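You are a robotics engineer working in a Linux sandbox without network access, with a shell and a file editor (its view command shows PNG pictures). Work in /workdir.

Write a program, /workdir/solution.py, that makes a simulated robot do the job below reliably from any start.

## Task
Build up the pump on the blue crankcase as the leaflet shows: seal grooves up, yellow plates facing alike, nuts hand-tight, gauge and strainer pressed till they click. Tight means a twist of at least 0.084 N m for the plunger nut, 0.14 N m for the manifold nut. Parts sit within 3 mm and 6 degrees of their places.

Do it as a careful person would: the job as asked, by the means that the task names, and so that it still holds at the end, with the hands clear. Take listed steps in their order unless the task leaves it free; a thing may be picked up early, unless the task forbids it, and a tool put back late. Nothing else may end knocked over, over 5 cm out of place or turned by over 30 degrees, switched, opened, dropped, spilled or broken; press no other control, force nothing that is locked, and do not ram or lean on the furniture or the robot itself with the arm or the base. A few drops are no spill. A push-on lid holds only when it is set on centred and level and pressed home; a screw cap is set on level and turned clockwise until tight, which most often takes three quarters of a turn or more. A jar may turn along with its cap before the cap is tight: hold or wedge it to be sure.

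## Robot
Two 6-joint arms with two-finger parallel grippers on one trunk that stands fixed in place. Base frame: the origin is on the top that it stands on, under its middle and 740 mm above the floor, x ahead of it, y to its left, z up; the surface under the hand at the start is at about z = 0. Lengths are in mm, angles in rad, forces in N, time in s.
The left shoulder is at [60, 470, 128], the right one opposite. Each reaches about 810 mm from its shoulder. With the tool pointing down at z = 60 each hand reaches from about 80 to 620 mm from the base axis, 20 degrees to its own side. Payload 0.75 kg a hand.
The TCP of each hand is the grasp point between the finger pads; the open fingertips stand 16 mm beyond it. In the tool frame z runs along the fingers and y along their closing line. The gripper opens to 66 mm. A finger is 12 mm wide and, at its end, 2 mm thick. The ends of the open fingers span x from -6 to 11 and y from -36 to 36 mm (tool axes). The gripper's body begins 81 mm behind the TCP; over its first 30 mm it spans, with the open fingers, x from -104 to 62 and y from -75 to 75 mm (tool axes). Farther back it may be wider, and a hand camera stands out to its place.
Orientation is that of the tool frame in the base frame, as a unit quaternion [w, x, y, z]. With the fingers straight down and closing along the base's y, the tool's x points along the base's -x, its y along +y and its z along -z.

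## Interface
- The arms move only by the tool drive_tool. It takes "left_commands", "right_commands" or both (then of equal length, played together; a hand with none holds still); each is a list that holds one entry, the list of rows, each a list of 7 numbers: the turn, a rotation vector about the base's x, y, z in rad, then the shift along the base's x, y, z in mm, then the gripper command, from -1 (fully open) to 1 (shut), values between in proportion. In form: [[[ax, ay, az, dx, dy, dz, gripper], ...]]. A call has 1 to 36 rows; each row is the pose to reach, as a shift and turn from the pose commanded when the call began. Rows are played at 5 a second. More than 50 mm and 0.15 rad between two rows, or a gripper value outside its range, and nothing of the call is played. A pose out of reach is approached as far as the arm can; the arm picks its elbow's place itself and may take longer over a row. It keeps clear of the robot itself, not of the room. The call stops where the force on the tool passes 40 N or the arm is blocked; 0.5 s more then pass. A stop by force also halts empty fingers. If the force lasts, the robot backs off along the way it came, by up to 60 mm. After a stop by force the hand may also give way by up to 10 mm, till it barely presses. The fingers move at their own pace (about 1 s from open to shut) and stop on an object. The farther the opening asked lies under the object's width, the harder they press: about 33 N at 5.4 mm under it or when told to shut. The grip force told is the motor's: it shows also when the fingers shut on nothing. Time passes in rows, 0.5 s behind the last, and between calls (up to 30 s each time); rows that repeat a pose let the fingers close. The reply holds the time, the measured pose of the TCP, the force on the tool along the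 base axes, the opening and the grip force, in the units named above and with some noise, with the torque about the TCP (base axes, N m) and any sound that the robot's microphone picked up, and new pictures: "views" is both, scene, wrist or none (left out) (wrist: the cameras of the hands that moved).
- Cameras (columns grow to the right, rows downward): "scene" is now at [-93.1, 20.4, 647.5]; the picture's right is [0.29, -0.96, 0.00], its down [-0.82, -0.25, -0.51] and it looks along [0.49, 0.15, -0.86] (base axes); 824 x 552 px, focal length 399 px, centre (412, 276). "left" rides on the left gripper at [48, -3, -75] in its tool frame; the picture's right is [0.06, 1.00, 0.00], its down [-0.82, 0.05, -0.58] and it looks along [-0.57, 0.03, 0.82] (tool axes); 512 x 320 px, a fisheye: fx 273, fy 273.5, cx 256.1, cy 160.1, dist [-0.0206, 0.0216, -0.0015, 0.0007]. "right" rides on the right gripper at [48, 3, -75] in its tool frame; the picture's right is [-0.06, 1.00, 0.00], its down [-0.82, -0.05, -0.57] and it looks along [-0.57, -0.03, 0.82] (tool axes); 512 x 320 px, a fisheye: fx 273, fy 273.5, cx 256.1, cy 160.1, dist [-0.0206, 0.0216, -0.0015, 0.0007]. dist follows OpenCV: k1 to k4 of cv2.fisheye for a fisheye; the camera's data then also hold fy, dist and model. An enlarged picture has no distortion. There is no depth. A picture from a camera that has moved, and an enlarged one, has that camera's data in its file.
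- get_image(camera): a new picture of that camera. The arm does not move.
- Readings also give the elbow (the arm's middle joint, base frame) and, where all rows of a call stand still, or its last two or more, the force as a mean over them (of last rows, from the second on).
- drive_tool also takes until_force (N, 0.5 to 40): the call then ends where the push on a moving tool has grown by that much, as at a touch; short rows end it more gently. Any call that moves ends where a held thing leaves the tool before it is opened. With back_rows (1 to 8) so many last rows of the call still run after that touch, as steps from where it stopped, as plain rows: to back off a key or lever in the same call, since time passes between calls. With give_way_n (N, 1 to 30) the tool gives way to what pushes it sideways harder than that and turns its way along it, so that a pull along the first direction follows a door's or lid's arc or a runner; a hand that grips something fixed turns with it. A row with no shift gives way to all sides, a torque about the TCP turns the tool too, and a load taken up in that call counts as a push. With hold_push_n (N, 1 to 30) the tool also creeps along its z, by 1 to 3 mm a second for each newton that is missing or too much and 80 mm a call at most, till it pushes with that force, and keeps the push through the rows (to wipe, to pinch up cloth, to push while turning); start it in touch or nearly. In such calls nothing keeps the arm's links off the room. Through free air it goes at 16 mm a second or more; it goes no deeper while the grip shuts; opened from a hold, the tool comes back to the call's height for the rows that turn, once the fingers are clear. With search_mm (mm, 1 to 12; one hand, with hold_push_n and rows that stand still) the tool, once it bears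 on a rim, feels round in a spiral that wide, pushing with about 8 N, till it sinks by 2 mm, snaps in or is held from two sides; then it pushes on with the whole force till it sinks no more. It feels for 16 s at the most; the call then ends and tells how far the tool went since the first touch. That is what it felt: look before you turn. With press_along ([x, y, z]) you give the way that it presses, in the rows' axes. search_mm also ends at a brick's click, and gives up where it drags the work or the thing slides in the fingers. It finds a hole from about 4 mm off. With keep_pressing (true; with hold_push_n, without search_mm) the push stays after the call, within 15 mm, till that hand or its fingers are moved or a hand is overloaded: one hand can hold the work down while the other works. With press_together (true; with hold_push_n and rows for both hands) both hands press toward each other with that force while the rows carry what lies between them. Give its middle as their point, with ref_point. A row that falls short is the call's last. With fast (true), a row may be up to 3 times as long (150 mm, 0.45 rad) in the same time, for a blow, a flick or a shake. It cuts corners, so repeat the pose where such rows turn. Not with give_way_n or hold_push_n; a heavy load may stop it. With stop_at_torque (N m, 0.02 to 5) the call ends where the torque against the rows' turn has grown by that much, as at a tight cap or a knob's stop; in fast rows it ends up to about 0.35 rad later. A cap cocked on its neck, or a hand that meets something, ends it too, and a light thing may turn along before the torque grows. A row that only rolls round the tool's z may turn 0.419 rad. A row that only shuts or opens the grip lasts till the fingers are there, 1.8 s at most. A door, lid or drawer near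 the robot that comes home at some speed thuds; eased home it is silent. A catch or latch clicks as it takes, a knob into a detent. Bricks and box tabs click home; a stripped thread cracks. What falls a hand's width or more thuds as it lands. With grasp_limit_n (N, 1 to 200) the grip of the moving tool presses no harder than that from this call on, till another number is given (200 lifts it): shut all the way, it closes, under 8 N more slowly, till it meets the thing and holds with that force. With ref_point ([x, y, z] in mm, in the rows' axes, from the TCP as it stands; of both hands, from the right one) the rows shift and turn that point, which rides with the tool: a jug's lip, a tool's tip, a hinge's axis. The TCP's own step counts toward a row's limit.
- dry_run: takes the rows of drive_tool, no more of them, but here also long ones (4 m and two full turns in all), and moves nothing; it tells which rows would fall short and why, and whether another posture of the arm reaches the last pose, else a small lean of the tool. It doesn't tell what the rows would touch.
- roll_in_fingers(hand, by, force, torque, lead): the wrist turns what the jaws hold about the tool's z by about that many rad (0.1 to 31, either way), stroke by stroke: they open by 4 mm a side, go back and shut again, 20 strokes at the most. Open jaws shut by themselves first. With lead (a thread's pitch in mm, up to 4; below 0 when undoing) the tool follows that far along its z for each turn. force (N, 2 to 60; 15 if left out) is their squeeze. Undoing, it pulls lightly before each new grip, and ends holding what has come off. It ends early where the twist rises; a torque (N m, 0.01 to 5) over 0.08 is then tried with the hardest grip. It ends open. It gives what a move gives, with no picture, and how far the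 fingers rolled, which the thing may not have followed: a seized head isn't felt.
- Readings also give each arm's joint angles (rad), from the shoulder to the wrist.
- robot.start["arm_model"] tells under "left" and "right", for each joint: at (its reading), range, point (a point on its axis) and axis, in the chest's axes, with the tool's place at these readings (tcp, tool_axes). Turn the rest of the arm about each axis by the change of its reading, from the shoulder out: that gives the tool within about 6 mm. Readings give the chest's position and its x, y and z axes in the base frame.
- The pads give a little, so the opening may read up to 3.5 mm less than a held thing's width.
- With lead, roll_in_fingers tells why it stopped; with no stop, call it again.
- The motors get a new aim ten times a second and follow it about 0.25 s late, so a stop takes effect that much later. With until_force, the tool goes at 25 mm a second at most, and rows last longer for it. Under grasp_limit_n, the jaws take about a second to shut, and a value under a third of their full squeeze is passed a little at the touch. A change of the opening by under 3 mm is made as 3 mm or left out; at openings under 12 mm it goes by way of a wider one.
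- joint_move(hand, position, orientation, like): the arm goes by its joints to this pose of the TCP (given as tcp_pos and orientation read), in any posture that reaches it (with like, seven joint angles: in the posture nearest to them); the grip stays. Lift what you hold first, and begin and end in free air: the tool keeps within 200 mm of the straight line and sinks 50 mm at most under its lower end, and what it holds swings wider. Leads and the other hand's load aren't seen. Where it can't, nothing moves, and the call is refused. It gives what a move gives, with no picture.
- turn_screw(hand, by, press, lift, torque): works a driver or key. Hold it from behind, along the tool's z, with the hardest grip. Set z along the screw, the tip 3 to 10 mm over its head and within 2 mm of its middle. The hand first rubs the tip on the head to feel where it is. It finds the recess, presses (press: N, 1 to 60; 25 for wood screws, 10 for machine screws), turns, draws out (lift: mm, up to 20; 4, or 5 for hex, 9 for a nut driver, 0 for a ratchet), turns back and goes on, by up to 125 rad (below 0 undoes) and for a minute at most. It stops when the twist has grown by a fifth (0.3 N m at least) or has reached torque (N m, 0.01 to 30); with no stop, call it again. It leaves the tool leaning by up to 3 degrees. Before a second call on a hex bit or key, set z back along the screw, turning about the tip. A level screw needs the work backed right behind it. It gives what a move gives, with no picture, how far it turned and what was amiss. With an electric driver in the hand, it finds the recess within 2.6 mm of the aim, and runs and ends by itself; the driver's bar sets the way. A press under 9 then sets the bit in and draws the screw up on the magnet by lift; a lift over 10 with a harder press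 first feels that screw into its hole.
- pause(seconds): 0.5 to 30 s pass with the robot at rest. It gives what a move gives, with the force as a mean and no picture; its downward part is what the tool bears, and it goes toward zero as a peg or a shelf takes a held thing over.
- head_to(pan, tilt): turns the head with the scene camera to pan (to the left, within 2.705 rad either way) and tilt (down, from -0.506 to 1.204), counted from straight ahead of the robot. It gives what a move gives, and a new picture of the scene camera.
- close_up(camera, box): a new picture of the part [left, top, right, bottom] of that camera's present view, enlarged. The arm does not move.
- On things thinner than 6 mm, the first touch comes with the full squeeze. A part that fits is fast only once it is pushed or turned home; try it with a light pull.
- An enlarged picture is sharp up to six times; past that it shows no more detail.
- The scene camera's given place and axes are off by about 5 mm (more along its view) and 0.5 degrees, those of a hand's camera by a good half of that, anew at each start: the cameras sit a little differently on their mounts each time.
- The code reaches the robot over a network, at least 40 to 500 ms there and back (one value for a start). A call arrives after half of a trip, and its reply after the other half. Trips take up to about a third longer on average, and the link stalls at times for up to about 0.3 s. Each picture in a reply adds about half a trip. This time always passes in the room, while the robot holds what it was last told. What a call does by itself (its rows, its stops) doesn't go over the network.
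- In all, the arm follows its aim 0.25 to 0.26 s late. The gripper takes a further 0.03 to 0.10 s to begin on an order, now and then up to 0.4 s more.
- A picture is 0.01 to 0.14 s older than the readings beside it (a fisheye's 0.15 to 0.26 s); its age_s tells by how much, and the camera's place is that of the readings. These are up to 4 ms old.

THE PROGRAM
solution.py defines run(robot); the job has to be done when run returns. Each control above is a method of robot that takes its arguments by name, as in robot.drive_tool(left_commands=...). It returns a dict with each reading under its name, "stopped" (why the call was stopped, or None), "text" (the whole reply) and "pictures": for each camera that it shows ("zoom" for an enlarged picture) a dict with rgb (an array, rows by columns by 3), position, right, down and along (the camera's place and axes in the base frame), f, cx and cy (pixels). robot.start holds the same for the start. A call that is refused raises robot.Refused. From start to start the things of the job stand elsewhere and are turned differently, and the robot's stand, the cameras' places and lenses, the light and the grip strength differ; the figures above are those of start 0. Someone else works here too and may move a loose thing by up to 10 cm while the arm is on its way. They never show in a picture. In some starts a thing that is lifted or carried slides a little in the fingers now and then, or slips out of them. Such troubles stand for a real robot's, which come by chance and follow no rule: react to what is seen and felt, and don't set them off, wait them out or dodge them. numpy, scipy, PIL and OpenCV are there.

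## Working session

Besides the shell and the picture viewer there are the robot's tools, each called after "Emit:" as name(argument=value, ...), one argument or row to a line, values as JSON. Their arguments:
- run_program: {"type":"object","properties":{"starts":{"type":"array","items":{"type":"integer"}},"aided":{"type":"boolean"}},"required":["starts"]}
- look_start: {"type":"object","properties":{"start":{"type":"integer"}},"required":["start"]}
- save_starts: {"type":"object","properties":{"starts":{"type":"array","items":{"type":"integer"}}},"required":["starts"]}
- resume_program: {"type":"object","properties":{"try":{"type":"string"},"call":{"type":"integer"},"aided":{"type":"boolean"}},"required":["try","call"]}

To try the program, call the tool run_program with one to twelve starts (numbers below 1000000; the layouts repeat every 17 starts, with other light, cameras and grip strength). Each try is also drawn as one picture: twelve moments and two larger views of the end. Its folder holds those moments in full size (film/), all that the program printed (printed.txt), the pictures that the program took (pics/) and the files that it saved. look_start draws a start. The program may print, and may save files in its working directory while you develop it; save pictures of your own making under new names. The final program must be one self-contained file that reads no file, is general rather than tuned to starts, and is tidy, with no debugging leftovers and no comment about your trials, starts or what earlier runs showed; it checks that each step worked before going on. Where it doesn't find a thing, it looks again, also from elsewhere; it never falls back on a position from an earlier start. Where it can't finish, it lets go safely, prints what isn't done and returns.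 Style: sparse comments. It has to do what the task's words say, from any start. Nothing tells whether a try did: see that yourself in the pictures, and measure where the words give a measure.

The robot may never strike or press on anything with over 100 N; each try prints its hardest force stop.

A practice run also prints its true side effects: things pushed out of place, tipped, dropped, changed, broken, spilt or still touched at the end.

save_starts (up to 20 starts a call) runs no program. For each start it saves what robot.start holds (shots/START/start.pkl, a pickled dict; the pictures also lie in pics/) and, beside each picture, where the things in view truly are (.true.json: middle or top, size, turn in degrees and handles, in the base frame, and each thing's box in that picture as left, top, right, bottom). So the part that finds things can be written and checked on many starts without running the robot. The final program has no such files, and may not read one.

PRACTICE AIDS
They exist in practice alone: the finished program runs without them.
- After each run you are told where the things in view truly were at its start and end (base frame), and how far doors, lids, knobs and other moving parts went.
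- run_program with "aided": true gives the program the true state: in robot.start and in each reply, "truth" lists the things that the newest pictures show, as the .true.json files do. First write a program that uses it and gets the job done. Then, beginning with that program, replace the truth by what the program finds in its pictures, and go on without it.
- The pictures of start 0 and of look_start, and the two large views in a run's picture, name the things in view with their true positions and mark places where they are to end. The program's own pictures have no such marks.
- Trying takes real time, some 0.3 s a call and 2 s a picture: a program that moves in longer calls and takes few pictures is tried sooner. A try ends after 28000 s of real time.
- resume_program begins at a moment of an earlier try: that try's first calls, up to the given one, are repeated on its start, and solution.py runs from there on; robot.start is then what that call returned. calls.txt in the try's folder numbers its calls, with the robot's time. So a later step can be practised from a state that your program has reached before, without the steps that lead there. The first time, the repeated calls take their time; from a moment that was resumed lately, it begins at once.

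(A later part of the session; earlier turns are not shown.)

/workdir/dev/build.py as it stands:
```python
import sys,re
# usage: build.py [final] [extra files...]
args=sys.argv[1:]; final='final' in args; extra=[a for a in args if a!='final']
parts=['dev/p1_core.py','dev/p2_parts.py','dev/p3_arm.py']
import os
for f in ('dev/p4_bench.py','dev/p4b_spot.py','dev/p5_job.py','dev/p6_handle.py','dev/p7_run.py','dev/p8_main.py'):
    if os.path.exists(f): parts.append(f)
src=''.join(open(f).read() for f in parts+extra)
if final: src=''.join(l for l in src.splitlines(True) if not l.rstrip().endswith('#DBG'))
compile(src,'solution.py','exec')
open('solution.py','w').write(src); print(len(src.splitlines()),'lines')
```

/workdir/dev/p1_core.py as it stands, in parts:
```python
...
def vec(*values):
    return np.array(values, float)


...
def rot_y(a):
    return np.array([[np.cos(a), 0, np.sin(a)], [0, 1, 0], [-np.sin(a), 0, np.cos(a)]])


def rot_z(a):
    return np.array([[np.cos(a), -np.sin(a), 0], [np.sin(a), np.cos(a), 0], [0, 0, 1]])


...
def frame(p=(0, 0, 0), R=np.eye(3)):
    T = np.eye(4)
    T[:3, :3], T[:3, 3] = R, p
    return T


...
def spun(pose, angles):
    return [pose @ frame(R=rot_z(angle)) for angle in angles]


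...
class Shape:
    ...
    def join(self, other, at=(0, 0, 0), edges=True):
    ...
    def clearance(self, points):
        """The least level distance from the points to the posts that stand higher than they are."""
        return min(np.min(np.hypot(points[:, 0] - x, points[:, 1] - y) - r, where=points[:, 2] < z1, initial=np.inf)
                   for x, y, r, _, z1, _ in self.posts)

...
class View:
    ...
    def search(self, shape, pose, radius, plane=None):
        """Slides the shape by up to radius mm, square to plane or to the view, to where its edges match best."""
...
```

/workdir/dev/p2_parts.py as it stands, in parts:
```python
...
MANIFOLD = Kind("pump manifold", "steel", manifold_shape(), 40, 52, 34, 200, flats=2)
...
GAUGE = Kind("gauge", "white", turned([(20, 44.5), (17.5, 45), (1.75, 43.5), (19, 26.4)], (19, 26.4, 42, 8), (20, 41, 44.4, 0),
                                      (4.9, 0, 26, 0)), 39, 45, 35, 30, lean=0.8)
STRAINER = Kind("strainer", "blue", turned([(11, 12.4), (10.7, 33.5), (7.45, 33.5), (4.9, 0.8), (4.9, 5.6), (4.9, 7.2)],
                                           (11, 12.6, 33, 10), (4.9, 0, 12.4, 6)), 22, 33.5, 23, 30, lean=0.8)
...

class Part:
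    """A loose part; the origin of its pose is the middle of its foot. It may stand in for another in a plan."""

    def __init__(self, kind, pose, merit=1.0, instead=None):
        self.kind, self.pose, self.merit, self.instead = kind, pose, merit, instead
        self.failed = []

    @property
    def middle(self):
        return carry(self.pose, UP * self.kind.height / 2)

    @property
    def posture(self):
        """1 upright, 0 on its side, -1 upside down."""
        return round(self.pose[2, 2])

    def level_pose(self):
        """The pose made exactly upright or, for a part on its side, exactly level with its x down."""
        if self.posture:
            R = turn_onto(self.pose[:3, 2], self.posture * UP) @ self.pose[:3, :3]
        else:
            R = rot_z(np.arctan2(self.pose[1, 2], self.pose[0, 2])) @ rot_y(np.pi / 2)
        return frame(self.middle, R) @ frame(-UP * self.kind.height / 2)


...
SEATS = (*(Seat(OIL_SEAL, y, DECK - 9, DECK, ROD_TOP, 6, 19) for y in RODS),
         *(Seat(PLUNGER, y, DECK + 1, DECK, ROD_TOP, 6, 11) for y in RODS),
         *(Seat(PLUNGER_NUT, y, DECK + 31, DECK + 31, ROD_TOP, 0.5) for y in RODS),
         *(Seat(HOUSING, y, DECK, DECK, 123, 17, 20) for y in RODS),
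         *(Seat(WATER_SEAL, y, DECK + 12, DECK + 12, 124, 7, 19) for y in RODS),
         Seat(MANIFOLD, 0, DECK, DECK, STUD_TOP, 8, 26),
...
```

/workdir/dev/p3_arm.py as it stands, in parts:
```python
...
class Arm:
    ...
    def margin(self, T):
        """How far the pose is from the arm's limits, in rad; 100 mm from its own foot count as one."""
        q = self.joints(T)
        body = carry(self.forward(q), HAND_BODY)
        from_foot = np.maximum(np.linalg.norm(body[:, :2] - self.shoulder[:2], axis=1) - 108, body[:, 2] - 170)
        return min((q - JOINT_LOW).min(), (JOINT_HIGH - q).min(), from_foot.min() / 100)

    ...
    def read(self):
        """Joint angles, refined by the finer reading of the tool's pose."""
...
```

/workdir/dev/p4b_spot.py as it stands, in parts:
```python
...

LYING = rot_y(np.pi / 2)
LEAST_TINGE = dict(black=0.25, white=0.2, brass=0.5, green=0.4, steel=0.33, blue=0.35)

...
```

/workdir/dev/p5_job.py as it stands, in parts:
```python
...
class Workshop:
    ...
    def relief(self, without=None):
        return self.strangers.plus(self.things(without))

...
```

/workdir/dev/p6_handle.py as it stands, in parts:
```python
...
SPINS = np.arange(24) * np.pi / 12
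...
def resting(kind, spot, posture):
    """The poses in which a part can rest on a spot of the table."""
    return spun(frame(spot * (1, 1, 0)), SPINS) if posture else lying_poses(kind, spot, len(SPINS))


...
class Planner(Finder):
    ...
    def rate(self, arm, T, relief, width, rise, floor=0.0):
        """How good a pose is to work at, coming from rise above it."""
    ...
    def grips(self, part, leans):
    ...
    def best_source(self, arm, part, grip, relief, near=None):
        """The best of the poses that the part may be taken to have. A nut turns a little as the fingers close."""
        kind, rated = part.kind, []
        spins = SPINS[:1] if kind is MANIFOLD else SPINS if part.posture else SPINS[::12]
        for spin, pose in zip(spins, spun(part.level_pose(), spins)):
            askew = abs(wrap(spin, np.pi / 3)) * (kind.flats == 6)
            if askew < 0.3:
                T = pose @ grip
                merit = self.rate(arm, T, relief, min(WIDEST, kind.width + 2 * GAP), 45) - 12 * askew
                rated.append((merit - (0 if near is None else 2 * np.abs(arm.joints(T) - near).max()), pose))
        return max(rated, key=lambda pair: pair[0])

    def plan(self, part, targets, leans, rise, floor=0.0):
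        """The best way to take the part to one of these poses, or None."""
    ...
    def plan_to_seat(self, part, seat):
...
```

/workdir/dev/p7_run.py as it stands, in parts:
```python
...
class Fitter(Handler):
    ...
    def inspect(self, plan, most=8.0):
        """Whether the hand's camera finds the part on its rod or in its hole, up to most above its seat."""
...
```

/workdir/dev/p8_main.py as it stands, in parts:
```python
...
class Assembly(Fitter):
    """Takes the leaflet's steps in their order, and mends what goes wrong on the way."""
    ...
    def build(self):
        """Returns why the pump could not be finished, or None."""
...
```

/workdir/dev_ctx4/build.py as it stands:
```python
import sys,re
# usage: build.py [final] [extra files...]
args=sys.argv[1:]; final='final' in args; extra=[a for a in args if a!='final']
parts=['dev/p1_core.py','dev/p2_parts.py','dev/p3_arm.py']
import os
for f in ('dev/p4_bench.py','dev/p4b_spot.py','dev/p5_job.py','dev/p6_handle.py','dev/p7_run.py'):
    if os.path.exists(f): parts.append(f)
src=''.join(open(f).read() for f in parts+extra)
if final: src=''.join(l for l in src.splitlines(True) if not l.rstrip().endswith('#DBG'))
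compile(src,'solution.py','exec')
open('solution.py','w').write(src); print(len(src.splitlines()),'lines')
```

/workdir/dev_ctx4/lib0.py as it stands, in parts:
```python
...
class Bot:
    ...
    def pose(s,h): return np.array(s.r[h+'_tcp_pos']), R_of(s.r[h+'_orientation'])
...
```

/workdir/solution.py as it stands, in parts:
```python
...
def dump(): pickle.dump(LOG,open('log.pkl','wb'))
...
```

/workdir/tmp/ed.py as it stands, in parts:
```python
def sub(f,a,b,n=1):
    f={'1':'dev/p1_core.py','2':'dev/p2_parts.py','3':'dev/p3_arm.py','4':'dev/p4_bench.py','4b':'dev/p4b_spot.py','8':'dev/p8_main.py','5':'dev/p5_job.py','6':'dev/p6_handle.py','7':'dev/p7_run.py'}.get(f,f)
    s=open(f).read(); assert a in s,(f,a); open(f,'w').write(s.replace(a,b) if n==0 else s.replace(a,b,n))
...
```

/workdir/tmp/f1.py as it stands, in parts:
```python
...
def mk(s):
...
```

```bash
cd /workdir; cat dev/p7_run.py dev/p8_main.py; cat dev/off.py tmp/f1.py tmp/ed.py
```

```text
# ---------------------------------------------------------------- fitting

PECKS = [(0, 0, 0)] * 2 + [(r * np.cos(a), r * np.sin(a), 0) for r in (1.0, 1.9) for a in r + np.arange(5) * 2.513]
PITCH, FACET = 1.25, np.pi / 3
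NUT_GRIP = frame(3 * UP, facing(0)) @ frame(-vec(PAD_MIDDLE, 0, TIP))


class Fitter(Handler):
    """Fits a held part to the pump."""

    def take_aim(self, plan):
        """Brings the part over its seat, and sets its target by the pump as this hand's camera sees it."""
        arm, kind, over = plan.arm, plan.kind, (plan.seat.way + 10) * UP
        aside, relief = 0 * UP, self.relief()
        if kind is MANIFOLD:
            aside = max((self.bench.pump[:3, 0] * x for x in (-80, 80, -50, 50)), key=lambda by: norm(by) / 20
                        + self.rate(arm, shifted(plan.goal, over + by), relief, kind.width, 0))
        self.bring(plan, over + aside)
        view = arm.look(carry(arm.tool(), (15, 0, 60)) - 0.8 * aside, 120)
        for corners in solids(kind.shape, view.tool @ plan.held):
            view.cover(corners)
        pump = self.sight_pump(arm, view, 8, learn=kind is not MANIFOLD)
        if pump is not None:
            plan.target = pump @ inv(self.bench.pump) @ plan.target
        if kind is MANIFOLD:
            arm.move(shifted(plan.goal, over), pace=12, rest=1)

    def place(self, plan):
        """Puts the held part on its rod or into its hole, as far as it goes with ease, and opens the fingers."""
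        arm, kind, seat = plan.arm, plan.kind, plan.seat
        if kind.flats == 6:
            lowest, highest = self.roll_range(arm, plan.target, kind)
            first_turn = min(highest - lowest, np.pi)
            plan.target = plan.target @ frame(R=rot_z((lowest + highest + first_turn) / 2))
        self.take_aim(plan)
        leeway = vec(0.7, 1.5, 0.01, 0.007) if kind is MANIFOLD else EXACT
        for peck in PECKS:
            goal, foot = shifted(plan.goal, peck), plan.held[:3, 3]
            arm.settle(shifted(goal, (seat.way + 2) * UP), foot, leeway)
            left = arm.lower(shifted(goal, (seat.way - seat.bite) * UP), foot, leeway)
            say("  peck", peck, left, arm.width, self.link.reply["time"])  #DBG
            self.check_grip(plan)
            if left < 1.5 and (kind.flats != 6 or self.start_thread(plan, first_turn)):
                break
            arm.move(shifted(goal, (seat.way + 4) * UP), pace=4, rest=1, free=False)
            self.in_hand(plan)
        else:
            raise Trouble(f"the {kind.name} does not go on")
        if kind.flats != 6:
            self.slide_home(plan, goal)
        self.release(plan)

    def slide_home(self, plan, goal):
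        arm, foot, clicks = plan.arm, plan.held[:3, 3], self.link.clicks
        plan.rest = arm.tool() @ plan.held
        if plan.high > 10:
            arm.move(shifted(goal, 5 * UP), pace=4, free=False)
        arm.lower(shifted(goal, -2 * UP), foot, ROUGH)
        say("  home", -arm.miss(goal, foot)[2], arm.width, self.link.reply["time"])  #DBG
        for force in {MANIFOLD: (10,), GAUGE: (15, 24, 32), STRAINER: (15, 24, 32)}.get(plan.kind, ()):
            if self.link.clicks == clicks and self.holds(plan):
                arm.press(force, foot)
                say("  pressed", -arm.miss(goal, foot)[2], arm.width)  #DBG
        plan.clicked = self.link.clicks > clicks
        plan.rest = arm.tool() @ plan.held

    def inspect(self, plan, most=8.0):
        """Whether the hand's camera finds the part on its rod or in its hole, up to most above its seat."""
        arm, kind, seat = plan.arm, plan.kind, plan.seat
        pose, shape = frame(plan.target[:3, 3], self.bench.pump[:3, :3]), kind.shape
        if not kind.flats:
            shape = Shape().join(shape).join(self.pump_shape(), (0, -seat.y, -seat.z), edges=False)
        view = arm.look(carry(pose, UP * (kind.height + most) / 2), 12 + 0.6 * kind.size + most / 2)
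        arm.mask_fingers(view)
        starts = [T for high in np.arange(0, most, 2.5) for T in spun(shifted(pose, high * UP), SPINS[:4 if kind.flats == 6 else 1])]
        fit = view.best_fit(shape, starts, (0.4, 0.4, 3, 0.01, 0.01, 0.3 if kind.flats == 6 else 0.01))
        keep("seated", view, fit=fit.pose, share=fit.share, kind=kind.name, arm=arm.name, width=arm.width, seat=SEATS.index(seat), at=pose, filled=[SEATS.index(s) for s in self.filled])  #DBG
        say("  seated", carry(inv(pose), fit.pose[:3, 3]), fit.share, fit.count)  #DBG
        if fit.share > 0.5:
            plan.rest = fit.pose
        return fit.share > 0.5

    def tamp(self, plan, force):
        """Presses the part down with the fingertips, and feels how high it then sits."""
        arm, seat = plan.arm, plan.seat
        top = carry(plan.target, UP * plan.kind.height)
        tip, R = vec(PAD_MIDDLE, 0, TIP), arm.tool()[:3, :3]
        goal = frame(top, turn_onto(R[:, 2], -UP) @ R) @ frame(-tip)
        if self.rate(arm, goal, self.relief(), seat.span, 20, top[2]) == -np.inf:
            goal = frame(top, R) @ frame(-tip)
            goal = shifted(goal, UP * (top[2] - lowest_tip(goal, seat.span)))
        hover = shifted(goal, (max(0, plan.high) + 5) * UP)
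        arm.move(hover, pace=5, rest=1, free=False)
        arm.settle(hover, tip, vec(1.2, 2, 0.02, 0.05))
        arm.jaws(seat.span, 2)
        arm.lower(shifted(goal, -3 * UP), tip, NEAT * (1, 2, 0.7, 1))
        say("  before tamp", -arm.miss(goal, tip)[2], arm.width)  #DBG
        arm.press(force, tip)
        plan.rest = shifted(plan.target, -arm.miss(goal, tip)[2] * UP)
        say("  after tamp", plan.high, arm.width)  #DBG

    def withdraw(self, plan):
        self.release(plan)
        self.rise(plan.arm, max(plan.seat.entry, top_of(plan.kind, plan.rest)) + 8)

    def press_home(self, plan):
        """Presses seals home, plugs till they click, and other parts if they are not seen to be down."""
        plug, clicks = plan.kind in (GAUGE, STRAINER), self.link.clicks
        if plan.kind not in (OIL_SEAL, WATER_SEAL):
            self.withdraw(plan)
            seen = self.inspect(plan)
            if plan.clicked if plug else seen and plan.high < 2.2:
                return
        for force in (12, 22, 32)[plug:]:
            self.tamp(plan, force)
            if self.link.clicks > clicks if plug else plan.high < 1.8:
                break
        felt = plan.high
        self.withdraw(plan)
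        if min(felt, plan.high if self.inspect(plan) else felt) > 3:
            raise Trouble(f"the {plan.kind.name} does not go home")

    # Nuts.

    def roll_range(self, arm, nut, kind):
        """The widest range of angles through which the open hand can roll round a nut."""
        relief, posts, fingers = self.relief(), self.pump_shape(), finger_points(kind.width + 9, 1.5)
        angles = arm.sign * arm.joints(nut @ NUT_GRIP)[5] + np.arange(-2.7, 2.71, 0.06)
        rooms = []
        for T in (pose @ NUT_GRIP for pose in spun(nut, angles)):
            clear = arm.reaches(T) and relief.room(arm, T, kind.width + 9, floor=STUD_TOP + 4) > 3
            rooms.append(posts.clearance(carry(inv(self.bench.pump) @ shifted(T, -2.5 * UP), fingers)) if clear else -1)
        for least in (2.5, 1.5, 0):
            runs = [list(run) for free, run in itertools.groupby(range(len(angles)), lambda k: rooms[k] > least) if free]
            widest = max(runs, key=lambda run: len(run) - 0.05 * abs(np.mean(run) - len(angles) / 2), default=[])
            if len(widest) > 23:
                return angles[widest[0]], angles[widest[-1]]
        raise Trouble(f"there is no room to turn the {kind.name}")

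    def roll_path(self, arm, nut, grip, first, last, step):
        angles = np.linspace(first, last, int(abs(last - first) / step) + 2)[1:]
        return [arm.joints(pose @ grip) for pose in spun(nut, angles)]

    def start_thread(self, plan, angle):
        """Gives the nut its first turn, and tries with a light pull whether the thread has taken."""
        arm, foot = plan.arm, plan.held[:3, 3]
        nut, lead = shifted(plan.target, (plan.seat.way - 1) * UP), arm.strain(3, foot)
        arm.play(arm.spaced([q + lead for q in self.roll_path(arm, nut, inv(plan.held), 0, -angle, 0.12)]))
        self.check_grip(plan)
        low = arm.tool()
        arm.move(shifted(low, 8 * UP), pace=4, rest=2, free=False)
        say("  first turn", angle, "at", (low @ plan.held)[2, 3] - nut[2, 3], "pull", arm.tool()[2, 3] - low[2, 3], arm.width, arm.reading("wrist_force"))  #DBG
        if arm.tool()[2, 3] - low[2, 3] > 4.5:
            return False
        plan.rest = frame(nut[:3, 3] - UP * PITCH * angle / (2 * np.pi), rot_z(yaw_of(low @ plan.held)))
        return True

    def turn_nut(self, arm, nut, first, last, feel):
        """Grips the nut and turns it. With feel, it ends where the nut forces the fingers apart. Returns how it ended."""
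        if not feel:
            aims = [arm.aim] + arm.spaced(self.roll_path(arm, nut, NUT_GRIP, first, last, 0.12))
            return last, arm.play(aims, [1.0] * len(aims))
        arm.jaws(0)
        narrowest, angle = arm.width, first
        for ahead in np.linspace(first, last, int((first - last) / 0.38) + 2)[1:]:
            stopped, angle = arm.play(arm.spaced(self.roll_path(arm, nut, NUT_GRIP, angle, ahead, 0.1))), ahead
            if stopped or arm.width > narrowest + 0.5:
                return angle, stopped or SLIPPED
            narrowest = min(narrowest, arm.width)
        return angle, None

    def screw_down(self, plan):
        """Turns the nut till it forces the fingers apart thrice running, which takes about twice the twist asked for."""
        arm, kind, home = plan.arm, plan.kind, plan.target
        lowest, highest = self.roll_range(arm, home, kind)
        span = FACET * np.clip((highest - lowest) // FACET, 1, 3)
        end = max(lowest, (lowest + highest - span) / 2)
        left, flats, foot = plan.high, yaw_of(inv(home) @ plan.rest), inv(NUT_GRIP)[:3, 3]
        slips, since = 0, np.inf
        say("  range", lowest, highest, "left", left)  #DBG
        for _ in range(90):
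            first = flats + FACET * np.floor((min(highest, end + span + FACET / 2) + 1e-6 - flats) / FACET)
            nut, now = shifted(home, max(0, left) * UP), arm.sign * (arm.joints(home @ NUT_GRIP)[5] - arm.q[5])
            above = shifted(nut, UP * max(0, -arm.miss(nut @ NUT_GRIP, foot)[2] - 2))
            arm.follow(self.roll_path(arm, above, NUT_GRIP, now, first, 0.125), 1, True, kind.width + 9.5)
            arm.settle(nut @ frame(R=rot_z(first)) @ NUT_GRIP, foot, vec(1.6, 1.4, 0.03, 0.08))
            if _ % 5 == 4: probe_nut(self, plan, left)  #DBG
            feel = slips or left < 0.4 + PITCH * (first - end) / (2 * np.pi)
            last, stopped = self.turn_nut(arm, nut, first, max(lowest, min(end, first - 1.2)) if feel else end, feel)
            left, since = left - PITCH * (first - last) / (2 * np.pi), since + first - last
            say("  stroke", _, round(first, 2), round(last, 2), "left", round(left, 2), stopped and stopped[-13:], arm.width, arm.miss(nut @ frame(R=rot_z(last)) @ NUT_GRIP, foot)[:3], self.link.reply["time"])  #DBG
            if stopped and SLIPPED not in stopped or arm.width < 0.75 * kind.width and not stopped:
                raise Trouble(f"the {kind.name} could not be turned")
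            if stopped:
                slips, since = slips * (since < 1.8) + 1, 0
            slips *= since < 1.8
            flats = last + (0.25 if stopped else FACET / 2 * (arm.width > 0.945 * kind.width + 0.9))
            if slips == 3:
                return
        raise Trouble(f"the {kind.name} does not come tight")

    def tighten(self, plan):
        for _ in range(3):
            self.screw_down(plan)
            self.withdraw(plan)
            if not self.inspect(plan, plan.seat.way):
                raise Trouble(f"the {plan.kind.name} is not on its thread")
            if plan.high < 1.8:
                return
        if plan.high > 3:
            raise Trouble(f"the {plan.kind.name} does not go home")


# ---------------------------------------------------------------- the job

MOST_STEPS, MOST_SETBACKS = 60, 12


class Assembly(Fitter):
    """Takes the leaflet's steps in their order, and mends what goes wrong on the way."""

    def __init__(self, robot):
        super().__init__(robot)
        self.surveyed = False
        self.under_way = None
        self.lost_near = None

    def free_hand(self, plan):
        """After a setback: a part still held goes back to where it came from, and the hand rises clear."""
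        arm, seat = plan.arm, plan.seat
        plan.part.failed.append((arm, plan.lean))
        hand = carry(arm.tool(), TIP * UP)
        at_seat = seat is not None and norm((hand - plan.target[:3, 3])[:2]) < 12 and hand[2] > DECK - 10
        holding = plan.rest is None and self.holds(plan)
        if not holding:
            self.release(plan)
        self.rise(arm, max(hand[2] + 10, (seat.entry + 10 if at_seat else 10) + plan.kind.height))
        if holding:
            plan.target, plan.seat = plan.source, None
            self.set_down(plan)
        elif not (at_seat and self.inspect(plan, seat.way + 3)) and (plan.rest is None or plan.kind.flats == 6):
            plan.rest, self.lost_near = None, hand * (1, 1, 0)
        if plan.rest is None:
            self.under_way = None

    def step(self):
        if not self.surveyed:
            self.survey()
            self.surveyed = True
        if self.under_way:
            self.free_hand(self.under_way)
        kind = self.empty[0].kind
        if self.under_way is None:
            if self.lacking(kind, 0) > 0 and (self.lost_near is not None or all(part.kind is not kind for part in self.parts)):
                self.search(kind, self.bench.pump[:3, 3] if self.lost_near is None else self.lost_near)
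            self.lost_near = None
            self.under_way = self.choose(kind)
            self.pick(self.under_way)
            (self.place if self.under_way.seat else self.set_down)(self.under_way)
        plan = self.under_way
        if plan.seat:
            (self.tighten if kind.flats == 6 else self.press_home)(plan)
            self.empty.remove(plan.seat)
            self.filled.append(plan.seat)
            say("DONE", kind.name, plan.seat.y, "high", plan.high, "t", self.link.reply["time"], clock())  #DBG
        self.under_way = None

    def build(self):
        """Returns why the pump could not be finished, or None."""
        setbacks = 0
        for _ in range(MOST_STEPS):
            try:
                self.step()
            except Trouble as trouble:
                say("TROUBLE", trouble, self.link.reply["time"], clock())  #DBG
                setbacks += 1
                if setbacks > MOST_SETBACKS:
                    return str(trouble)
            if not self.empty:
                return None
        return "it took too many steps"

    def leave(self):
        """Puts down what is still held, and takes the hands clear."""
        steps = [lambda: self.under_way and self.free_hand(self.under_way)]
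        for step in steps + [lambda arm=arm: self.park(arm) for arm in self.arms]:
            try:
                step()
            except Trouble as trouble:
                print(f"While leaving off: {trouble}.")


def run(robot):
    job = Assembly(robot)
    reason = job.build()
    job.leave()
    if reason:
        print(f"Not done ({reason}):", ", ".join(seat.kind.name for seat in job.empty))
# offline helpers: exec this to get the solution's namespace
import os,pickle,json,glob,sys,time
for _f in ('p1_core','p2_parts','p3_arm','p4_bench','p4b_spot','p5_job','p6_handle','p7_run','p8_main'):
    if os.path.exists(f'/workdir/dev/{_f}.py'): exec(compile(open(f'/workdir/dev/{_f}.py').read(),_f,'exec'))
def say(*a): pass
def keep(*a,**k): pass
def clock(): return ''
def probe_nut(*a): pass
np.set_printoptions(precision=2,suppress=True,linewidth=200)
def draw(view,items,k=1,text=None):
    im=cv2.resize(view.rgb[:,:,::-1],None,fx=k,fy=k,interpolation=cv2.INTER_CUBIC)
    for shape,pose,col in items:
        _,uv,_=view.trace(shape,pose)
        if not len(uv): continue
        for p,s in zip(uv,view.shows(uv)):
            if np.abs(p).max()<5000: cv2.circle(im,(int((p[0]+.5)*k*16-8),int((p[1]+.5)*k*16-8)),12,col if s else (128,128,128),-1,cv2.LINE_AA,4)
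    if text: cv2.putText(im,text,(3,14),0,.5,(0,255,255),1)
    return im
def sheet(ims,cols,H=None,out='/workdir/tmp/o.png'):
    H=H or ims[0].shape[0]
    ims=[cv2.resize(i,(int(i.shape[1]*H/i.shape[0]),H),interpolation=cv2.INTER_AREA) for i in ims]
    rows=[np.hstack(ims[k:k+cols]) for k in range(0,len(ims),cols)]; W=max(r.shape[1] for r in rows)
    cv2.imwrite(out,np.vstack([np.pad(r,((0,0),(0,W-r.shape[1]),(0,0))) for r in rows]))
def loadpic(f):
    p=json.load(open(f+'.json')); p['rgb']=cv2.imread(f+'.png')[:,:,::-1].copy(); return p
def loadlog(run):
    L=[]
    with open(f'/workdir/runs/{run}/log.pkl','rb') as f:
        while True:
            try: x=pickle.load(f)
            except Exception: break
            L+=x if isinstance(x,list) else [x]
    return L
def view_of(l):
    v=View(dict(rgb=cv2.imdecode(l['jpg'],1),f=l['f'],cx=l['centre'][0]+.5,cy=l['centre'][1]+.5),l['pose']); v.q,v.tool=l['q'],l['tool']; return v
class FakeRobot:
    def __init__(s,start=0): s.start=pickle.load(open(f'/workdir/shots/{start}/start.pkl','rb'))
def truth(s): return json.load(open(f'/workdir/shots/{s%17}/pics/000_scene.true.json'))['things']
def all_edges(shape,eye):
    h=shape.hides; shape.hides=lambda p,e,slack=.25: np.zeros(len(p),bool)
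    P,T=shape.edges(eye); del shape.hides
    return P,T,~shape.hides(P,eye)
def bundle(make,G,items,free,rounds=(8,5,3,2,2),spread=(10,10,10,.1,.1,.1),quiet=False):
    """items: list of [view,pose,(prior)]; refines the named entries of G"""
    G=dict(G); S=np.diag(1/np.array(spread,float)**2)
    for reach in rounds:
        base=make(G); vs=[make({**G,k:G[k]+1e-4}) for k in free]; A=np.eye(len(free))*.3; b=np.zeros(len(free)); shares=[]
        for it in items:
            view=it[0]; prior=it[2] if len(it)>2 else None
            f=view.fit(base,it[1],spread,prior=prior,reaches=(reach,)); it[1]=f.pose; shares.append(f.share)
            tc=inv(view.pose)@f.pose; eye=inv(tc)[:3,3]; P,T,seen=all_edges(base,eye); loc=carry(tc,P); uv=view.pixels(loc)
            al=view.pixels(carry(tc,P+.01*T))-uv; al/=np.linalg.norm(al,axis=1,keepdims=True)+1e-12; n=np.c_[-al[:,1],al[:,0]]
            off,st=view.nearest_edges(uv,n,reach); w=st*seen*view.shows(uv)/(1+(off/max(.6,reach/2.5))**2)
            pull=(np.c_[n,-(n*loc[:,:2]).sum(1)/loc[:,2]]*view.f/loc[:,2:])@tc[:3,:3]; Jp=np.c_[pull,np.cross(P,pull)]
            Jg=np.array([((lambda Q: Q-P if len(Q)==len(P) else 0*P)(all_edges(v,eye)[0])*pull).sum(1)/1e-4 for v in vs]).T
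            Hpp=Jp.T@(Jp*w[:,None])+S; Hpg=Jp.T@(Jg*w[:,None]); K=np.linalg.solve(Hpp,Hpg).T
            gp=Jp.T@(w*off)+(S@nudge_of(inv(f.pose)@prior) if prior is not None else 0)
            A+=Jg.T@(Jg*w[:,None])-K@Hpg; b+=Jg.T@(w*off)-K@gp
        d=np.linalg.solve(A,b)
        for k,x in zip(free,d): G[k]+=x
    if not quiet: print('share %.3f'%np.mean(shares),{k:(round(float(G[k]),2),round(float(s),2)) for k,s in zip(free,np.sqrt(np.diag(np.linalg.inv(A))))})
    return G
def load_ck(path):
    G=globals()
    class U(pickle.Unpickler):
        def persistent_load(s,i): return G[i[1:]] if i[0]=='C' else [k for k in G.values() if isinstance(k,Kind) and k.name==i[1:]][0]
    return U(open('/workdir/runs/'+path,'rb')).load()[1]
exec(open('/workdir/dev/off.py').read())
def mk(s):
    L=loadlog(f'012_start{s}'); w=Assembly(FakeRobot(s)); w.bench.pump=L[0]['pump']
    def vw(l): v=view_of(l); v.pose=shifted(v.pose,2*UP); return v
    w.bench.wide=vw(L[0]); w.bench.overview=lambda: vw(L[0]); t=time.time()
    for l in L:
        if l['tag'] in('tile','behind'):
            kinds=[k for k in KINDS if w.lacking(k)>0]
            if kinds: w.note(vw(l),kinds,False)
    tr=truth(s)
    miss=[(x['name'],x['centre']) for x in tr if not any(p.kind.name==x['name'] and norm(np.array(x['centre'][:2])-p.middle[:2])<22 for p in w.parts)]
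    print(s,'%.0fs'%(time.time()-t),' '.join('%s%.2f'%(p.kind.name.split()[-1][:2],p.merit) for p in sorted(w.parts,key=lambda p:KINDS.index(p.kind))),'lack',[(k.name,w.lacking(k,0)) for k in KINDS if w.lacking(k,0)],'miss',miss)
    w.strangers=w.bench.map_strangers(w.things()); w.calibrated=set(w.arms)
    return w
def dry(w):
    t=time.time(); out=[]
    for _ in range(45):
        if not w.empty: break
        k=w.empty[0].kind
        try: p=w.choose(k)
        except Trouble as e:
            out.append('FAIL(%s %s)'%(e,[x.middle[:2].round() for x in w.parts if x.kind is k])); s=w.empty.pop(0); w.filled.append(s); continue
        out.append('%s%s:%s%.1f/%.0f'%('' if p.seat else '>',k.name.split()[-1][:2],p.arm.name[0],p.lean,p.merit))
        if p.seat:
            if k.flats==6: a,b=w.roll_range(p.arm,p.target,k); out[-1]+="[%.0f]"%np.degrees(b-a)
            w.parts.remove(p.part); w.empty.remove(p.seat); w.filled.append(p.seat)
        else: p.part.pose=p.target
    print('   %.0fs'%(time.time()-t),' '.join(out))
if __name__=='__main__':
    for s in map(int,sys.argv[1:]): dry(mk(s))
def sub(f,a,b,n=1):
    f={'1':'dev/p1_core.py','2':'dev/p2_parts.py','3':'dev/p3_arm.py','4':'dev/p4_bench.py','4b':'dev/p4b_spot.py','8':'dev/p8_main.py','5':'dev/p5_job.py','6':'dev/p6_handle.py','7':'dev/p7_run.py'}.get(f,f)
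    s=open(f).read(); assert a in s,(f,a); open(f,'w').write(s.replace(a,b) if n==0 else s.replace(a,b,n))
def between(f,a,b,new):
    f={'1':'dev/p1_core.py','2':'dev/p2_parts.py','3':'dev/p3_arm.py','4':'dev/p4_bench.py','4b':'dev/p4b_spot.py','8':'dev/p8_main.py','5':'dev/p5_job.py','6':'dev/p6_handle.py','7':'dev/p7_run.py'}.get(f,f)
    s=open(f).read(); i=s.index(a); j=s.index(b,i) if b else len(s); open(f,'w').write(s[:i]+new+s[j:])
```

```bash
cd /workdir; cat > dev/dbg.py <<'EOF'


import pickle, time, os, re, traceback
np.set_printoptions(precision=2, suppress=True, linewidth=200)
T0=time.time(); LIMIT=float(@LIMIT@)
MODES=@MODES@
def clock(): return '[wall %d cpu %d]'%(time.time()-T0,time.process_time())
def say(*a):
    with open('say.txt','a') as f: print(*[round(float(x),3) if isinstance(x,(float,np.floating)) else x for x in a],file=f)
NKEPT=[0]
def keep(tag,view,**kw):
    with open('log.pkl','ab') as f: pickle.dump(dict(tag=tag,jpg=cv2.imencode('.jpg',view.rgb,[1,95])[1],f=view.f,centre=view.centre,pose=view.pose,q=getattr(view,'q',None),tool=getattr(view,'tool',None),**kw),f)
    if tag not in('note',): say('      #%d %s'%(NKEPT[0],tag))
    NKEPT[0]+=1
def probe_nut(job,plan,left):
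    if not PROBE[0]: return
    rest=plan.rest
    ok=job.inspect(plan,plan.seat.way); say('  PROBE left',left,'seen',plan.high if ok else None); plan.rest=rest
PROBE=[False]
class Counting:
    def __init__(s,robot): s._r=robot; s.start=robot.start; s.n=0
    def __getattr__(s,k):
        if k.startswith('__'): raise AttributeError(k)
        f=getattr(s._r,k)
        if k=='Refused': return f
        def g(**kw):
            if time.time()-T0>LIMIT: say('WALL CLOCK GUARD'); raise SystemExit('wall clock guard')
            s.n+=1; r=f(**kw)
            if r.get('stopped'): say('  STOPPED',s.n,k,r['stopped'])
            odd=[l for l in r.get('text','').split('\n') if l.strip() and not l.startswith(('time','left_','right_','chest','head','left joints','right joints','stopped','stops so far'))]
            if odd and k not in('close_up','get_image','head_to'): say('  TEXT',s.n,k,odd)
            return r
        return g
_survey=Assembly.survey
def survey(self):
    _survey(self)
    m=re.search(r'start(\d+)',os.getcwd()); mode=MODES.get(int(m.group(1))) if m else None
    say('cwd',os.getcwd(),'mode',mode)
    if mode: self.empty=[SEATS[k] for k in mode]; PROBE[0]=True
Assembly.survey=survey
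_note=Assembly.note
def note(self,view,kinds,tumbled):
    others=[p for p in self.parts if not any(s.kind is p.kind for s in self.empty)]
    _note(self,view,kinds,tumbled); self.parts+=[p for p in others if p not in self.parts]
if MODES: Assembly.note=note
_run=run
def run(robot):
    r=Counting(robot)
    try: _run(r)
    except SystemExit: pass
    except Exception: say(traceback.format_exc()); print(traceback.format_exc()[-1500:])
    say('END calls',r.n,clock())
    print(''.join(l for l in open('say.txt') if l.startswith(('TROUBLE','END','WALL')))[-900:])
EOF
cat > dev/mkdbg.sh <<'EOF'
#!/bin/bash
# usage: dev/mkdbg.sh LIMIT 'MODES' [extra files]
cd /workdir; L=$1; M=$2; shift; shift
sed -e "s/@LIMIT@/$L/" -e "s/@MODES@/$M/" dev/dbg.py > tmp/dbg_now.py
python dev/build.py tmp/dbg_now.py "$@"
EOF
chmod +x dev/mkdbg.sh
cat > tmp/f3.py <<'EOF'
exec(open('/workdir/tmp/f1.py').read().split("if __name__")[0])
w=mk(5)
for s in list(w.empty[:-2]):
    w.empty.remove(s); w.filled.append(s)
w.parts=[p for p in w.parts if p.kind in (GAUGE,STRAINER)]
seat=w.empty[0]; part=[p for p in w.parts if p.kind is STRAINER][0]
print(w.bench.pump[:3,3],part.middle,part.pose[:3,2],[p.middle for p in w.parts])
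rel=w.relief(part)
targets=spun(w.bench.pump@seat.pose,SPINS)
for grip,lean in w.grips(part,(-0.45,-0.6,-0.75,-0.9,-1.05,-1.2)):
    for arm in w.arms:
        print(lean,arm.name,'src %.1f'%w.best_source(arm,part,grip,rel)[0],np.array([w.rate(arm,t@grip,rel,31,24,seat.floor) for t in targets]).round(0), 'margin',np.array([arm.margin(t@grip) for t in targets]).max())
EOF
python tmp/f3.py; ls runs | tail -3; cat runs/030_start0/printed.txt | head -5; ls runs/030_start0
```

```text
5 8s se0.99 se0.97 se0.93 pl0.81 pl0.79 pl0.79 nu0.91 nu0.80 nu0.80 ho0.92 ho0.90 ho0.78 se0.93 se0.93 se0.91 ma0.85 nu0.88 nu0.86 ga0.56 st0.72 lack [] miss []
[278.34 251.74   0.  ] [320.78 401.59  10.93] [-0.9  -0.45 -0.  ] [array([320.78, 401.59,  10.93]), array([341.81, 285.33,  22.49])]
-0.45 left src -inf [  9.   9.   9.   9.   9.   9.   9.   9.   8. -inf   7.   8.   9.   9.   9.   9.   9.   9.   9.   9.   9.   9.   9.   9.] margin 0.848060589613735
-0.45 right src -inf [-inf -inf -inf -inf -inf -inf -inf -inf -inf -inf -inf -inf -inf -inf -inf -inf -inf -inf -inf -inf -inf -inf -inf -inf] margin -0.22404
-0.6 left src -inf [  9.   9.   9.   9.   9.   9.   9.   9.   8. -inf   7.   9.   9.   9.   9.   9.   9.   9.   9.   9.   9.   9.   9.   9.] margin 0.8159825062913091
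-0.6 right src -inf [-inf -inf -inf -inf -inf -inf -inf -inf -inf -inf -inf -inf -inf -inf -inf -inf -inf -inf -inf -inf -inf -inf -inf -inf] margin -0.22404
-0.75 left src -inf [  9.   9.   8.   6.   8.   9.   9.   9.   8. -inf   7.   9.   9.   9.   9.   9.   9.   9.   9.   9.   7.   6.   6.   8.] margin 0.7663760642772544
-0.75 right src -inf [-inf -inf -inf -inf -inf -inf -inf -inf -inf -inf -inf -inf -inf -inf -inf -inf -inf -inf -inf -inf -inf -inf -inf -inf] margin -0.22404
-0.9 left src -inf [  7.   9.   7. -inf   1.   1.   9.   1.   1. -inf   7.   9.   9.   9.   9.   9.   9.   8.   8. -inf -inf -inf -inf -inf] margin 0.7152069378906893
-0.9 right src -inf [-inf -inf -inf -inf -inf -inf -inf -inf -inf -inf -inf -inf -inf -inf -inf -inf -inf -inf -inf -inf -inf -inf -inf -inf] margin -0.22404
-1.05 left src -inf [-inf   8.   6. -inf -inf -inf   8. -inf -inf -inf   6.   8.   9.   9.   9.   9.   1. -inf -inf -inf -inf -inf -inf -inf] margin 0.6805533855492869
-1.05 right src -inf [-inf -inf -inf -inf -inf -inf -inf -inf -inf -inf -inf -inf -inf -inf -inf -inf -inf -inf -inf -inf -inf -inf -inf -inf] margin -0.18503638145057222
-1.2 left src -inf [-inf -inf   5. -inf -inf -inf   8. -inf -inf -inf   2.   8.   8.   9.   9.   5. -inf -inf -inf -inf -inf -inf -inf -inf] margin 0.6330284679596068
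-1.2 right src -inf [-inf -inf -inf -inf -inf -inf -inf -inf -inf -inf -inf -inf -inf -inf -inf -inf -inf -inf -inf -inf -inf -inf -inf -inf] margin 0.17624055029166363
028_start0
029_start0
030_start0
Traceback (most recent call last):
calls.txt
ck_housings.pkl
ck_nuts.pkl
film
film.png
log.pkl
pics
printed.txt
say.txt
solution.py
```

```bash
cd /workdir; cat >> tmp/f3.py <<'EOF'
print('----')
for grip,lean in w.grips(part,(-1.57,-1.3,-1.0,-1.85)):
    for arm in w.arms:
        m,src=w.best_source(arm,part,grip,rel); print(lean,arm.name,m,src[:3,0])
for spot in [vec(165,0,1),vec(165,100,1),vec(150,200,1),vec(300,0,1),vec(300,60,1)]:
    print(spot,rel.clearance(spot[None]))
    ts=resting(STRAINER,spot,0)[::2]
    print([round(p.merit) if p else None for p in (w.plan_to_seat(Part(STRAINER,t,instead=part),seat) for t in ts)])
    for grip,lean in w.grips(part,(-1.57,-1.85)):
        print(lean,np.array([w.rate(w.arms[0],t@grip,rel,31,45) for t in ts]).round(0))
EOF
python tmp/f3.py | sed -n '/----/,$p'
```

```text
----
-1.57 left 7.6 [ 0. -0.  1.]
-1.57 right -inf [-0. -0. -1.]
-1.3 left -inf [-0. -0. -1.]
-1.3 right -inf [-0. -0. -1.]
-1.0 left -inf [-0. -0. -1.]
-1.0 right -inf [-0. -0. -1.]
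-1.85 left 8.8 [ 0. -0.  1.]
-1.85 right -inf [-0. -0. -1.]
[165.   0.   1.] 100.0
[17, 18, 18, 16, 16, 16, 10, 14, 12, None, None, 12]
-1.57 [-inf -inf -inf -inf -inf -inf -inf -inf -inf -inf -inf -inf]
-1.85 [-inf -inf -inf -inf -inf -inf -inf -inf -inf -inf -inf -inf]
[165. 100.   1.] 71.0
[16, 13, 15, 15, 15, 18, 18, 15, 16, None, None, 16]
-1.57 [-inf -inf -inf -inf -inf -inf -inf -inf -inf -inf -inf -inf]
-1.85 [-inf -inf -inf -inf -inf -inf -inf -inf -inf -inf -inf -inf]
[150. 200.   1.] 76.0
[7, 12, 14, 14, 15, 18, 17, 17, 16, None, None, 12]
-1.57 [-inf -inf -inf -inf -inf -inf -inf -inf -inf -inf -inf -inf]
-1.85 [-inf -inf -inf -inf -inf -inf -inf -inf -inf -inf -inf -inf]
[300.   0.   1.] 100.0
[10, 16, 18, 16, 16, 18, 18, 15, 9, None, None, None]
-1.57 [-inf -inf -inf -inf -inf -inf -inf -inf -inf -inf -inf -inf]
-1.85 [-inf -inf -inf -inf -inf -inf -inf -inf -inf -inf -inf -inf]
[300.  60.   1.] 75.0
[14, 17, 15, 7, 7, 14, 18, 18, 14, 11, None, 11]
-1.57 [-inf -inf -inf -inf -inf -inf -inf -inf -inf -inf -inf -inf]
-1.85 [-inf -inf -inf -inf -inf -inf -inf -inf -inf -inf -inf -inf]
```

```bash
cd /workdir; python - <<'EOF'
exec(open('tmp/ed.py').read())
sub('4b','LYING = rot_y(np.pi / 2)\n','')
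sub('2','class Part:\n','LYING = rot_y(np.pi / 2) @ rot_z(np.pi)\n\n\nclass Part:\n')
sub('2','@ rot_y(np.pi / 2)\n        return frame(self.middle','@ LYING\n        return frame(self.middle')
sub('2','with its x down','with its x up')
sub('6','spins = SPINS[:1] if kind is MANIFOLD else SPINS if part.posture else SPINS[::12]','spins = SPINS if part.posture and kind is not MANIFOLD else SPINS[:1]')
EOF
grep -n "LYING" dev/p*.py; python tmp/f1.py 5 3; python - <<'EOF'
exec(open('/workdir/dev/off.py').read())
for i,s in enumerate(SEATS): print(i,s.kind.name,s.y,end=' | ')
EOF
```

```text
dev/p2_parts.py:77:LYING = rot_y(np.pi / 2) @ rot_z(np.pi)
dev/p2_parts.py:101:            R = rot_z(np.arctan2(self.pose[1, 2], self.pose[0, 2])) @ LYING
dev/p4b_spot.py:56:    centred = frame(UP * kind.width / 2, LYING) @ frame(-UP * kind.height / 2)
5 7s se0.99 se0.97 se0.93 pl0.81 pl0.79 pl0.79 nu0.91 nu0.80 nu0.80 ho0.92 ho0.90 ho0.78 se0.93 se0.93 se0.91 ma0.85 nu0.88 nu0.86 ga0.56 st0.71 lack [] miss []
   17s se:l0.0/17 se:l0.0/17 se:l0.0/17 pl:l0.0/16 pl:l0.0/16 pl:l0.0/16 nu:l0.0/15[96] nu:l0.0/15[309] nu:l0.0/16[117] ho:l0.0/17 ho:l0.0/16 ho:l-0.4/8 se:l0.2/13 se:l-0.2/13 se:l0.0/16 ma:l0.0/17 nu:l0.0/15[309] nu:l0.0/17[309] >st:l-1.6/16 st:l-0.9/17 ga:l-0.4/13
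3 5s se0.97 se0.93 se0.87 pl0.74 pl0.72 pl0.70 nu0.94 nu0.89 nu0.87 ho0.97 ho0.92 ho0.63 se0.93 se0.82 se0.81 ma0.97 nu0.90 nu0.87 ga0.90 st0.62 lack [] miss []
   15s se:l0.0/15 se:l0.0/17 se:l0.0/16 pl:l0.2/14 pl:l0.2/15 pl:l0.0/16 nu:l0.0/12[100] nu:l0.0/15[309] nu:l0.0/10[117] ho:l0.2/15 ho:r0.2/12 ho:l-0.2/10 se:r0.2/14 se:l0.0/13 se:l0.0/16 ma:r0.2/9 nu:r0.0/15[309] >nu:r0.0/17 nu:l0.0/17[309] st:l-1.2/13 ga:l0.2/16
0 oil seal -42.0 | 1 oil seal 0.0 | 2 oil seal 42.0 | 3 ceramic plunger -42.0 | 4 ceramic plunger 0.0 | 5 ceramic plunger 42.0 | 6 plunger nut -42.0 | 7 plunger nut 0.0 | 8 plunger nut 42.0 | 9 seal housing -42.0 | 10 seal housing 0.0 | 11 seal housing 42.0 | 12 water seal -42.0 | 13 water seal 0.0 | 14 water seal 42.0 | 15 pump manifold 0 | 16 manifold nut -76.0 | 17 manifold nut 76.0 | 18 strainer 21 | 19 gauge -21 | 
```

```bash
cd /workdir; sed -i "s/say('END calls',r.n,clock())/import resource; say('END calls',r.n,clock(),'MB',resource.getrusage(0).ru_maxrss\/\/1024)/" dev/dbg.py; dev/mkdbg.sh 1000 '{0:[15,16,17,18,19],1:[15,18,19],2:[3,6,9,12],3:[1,4,7,10,13],5:[15,18,19,16],6:[2,5,11,14,8],7:[15,17,16]}'
```

```text
1947 lines
```

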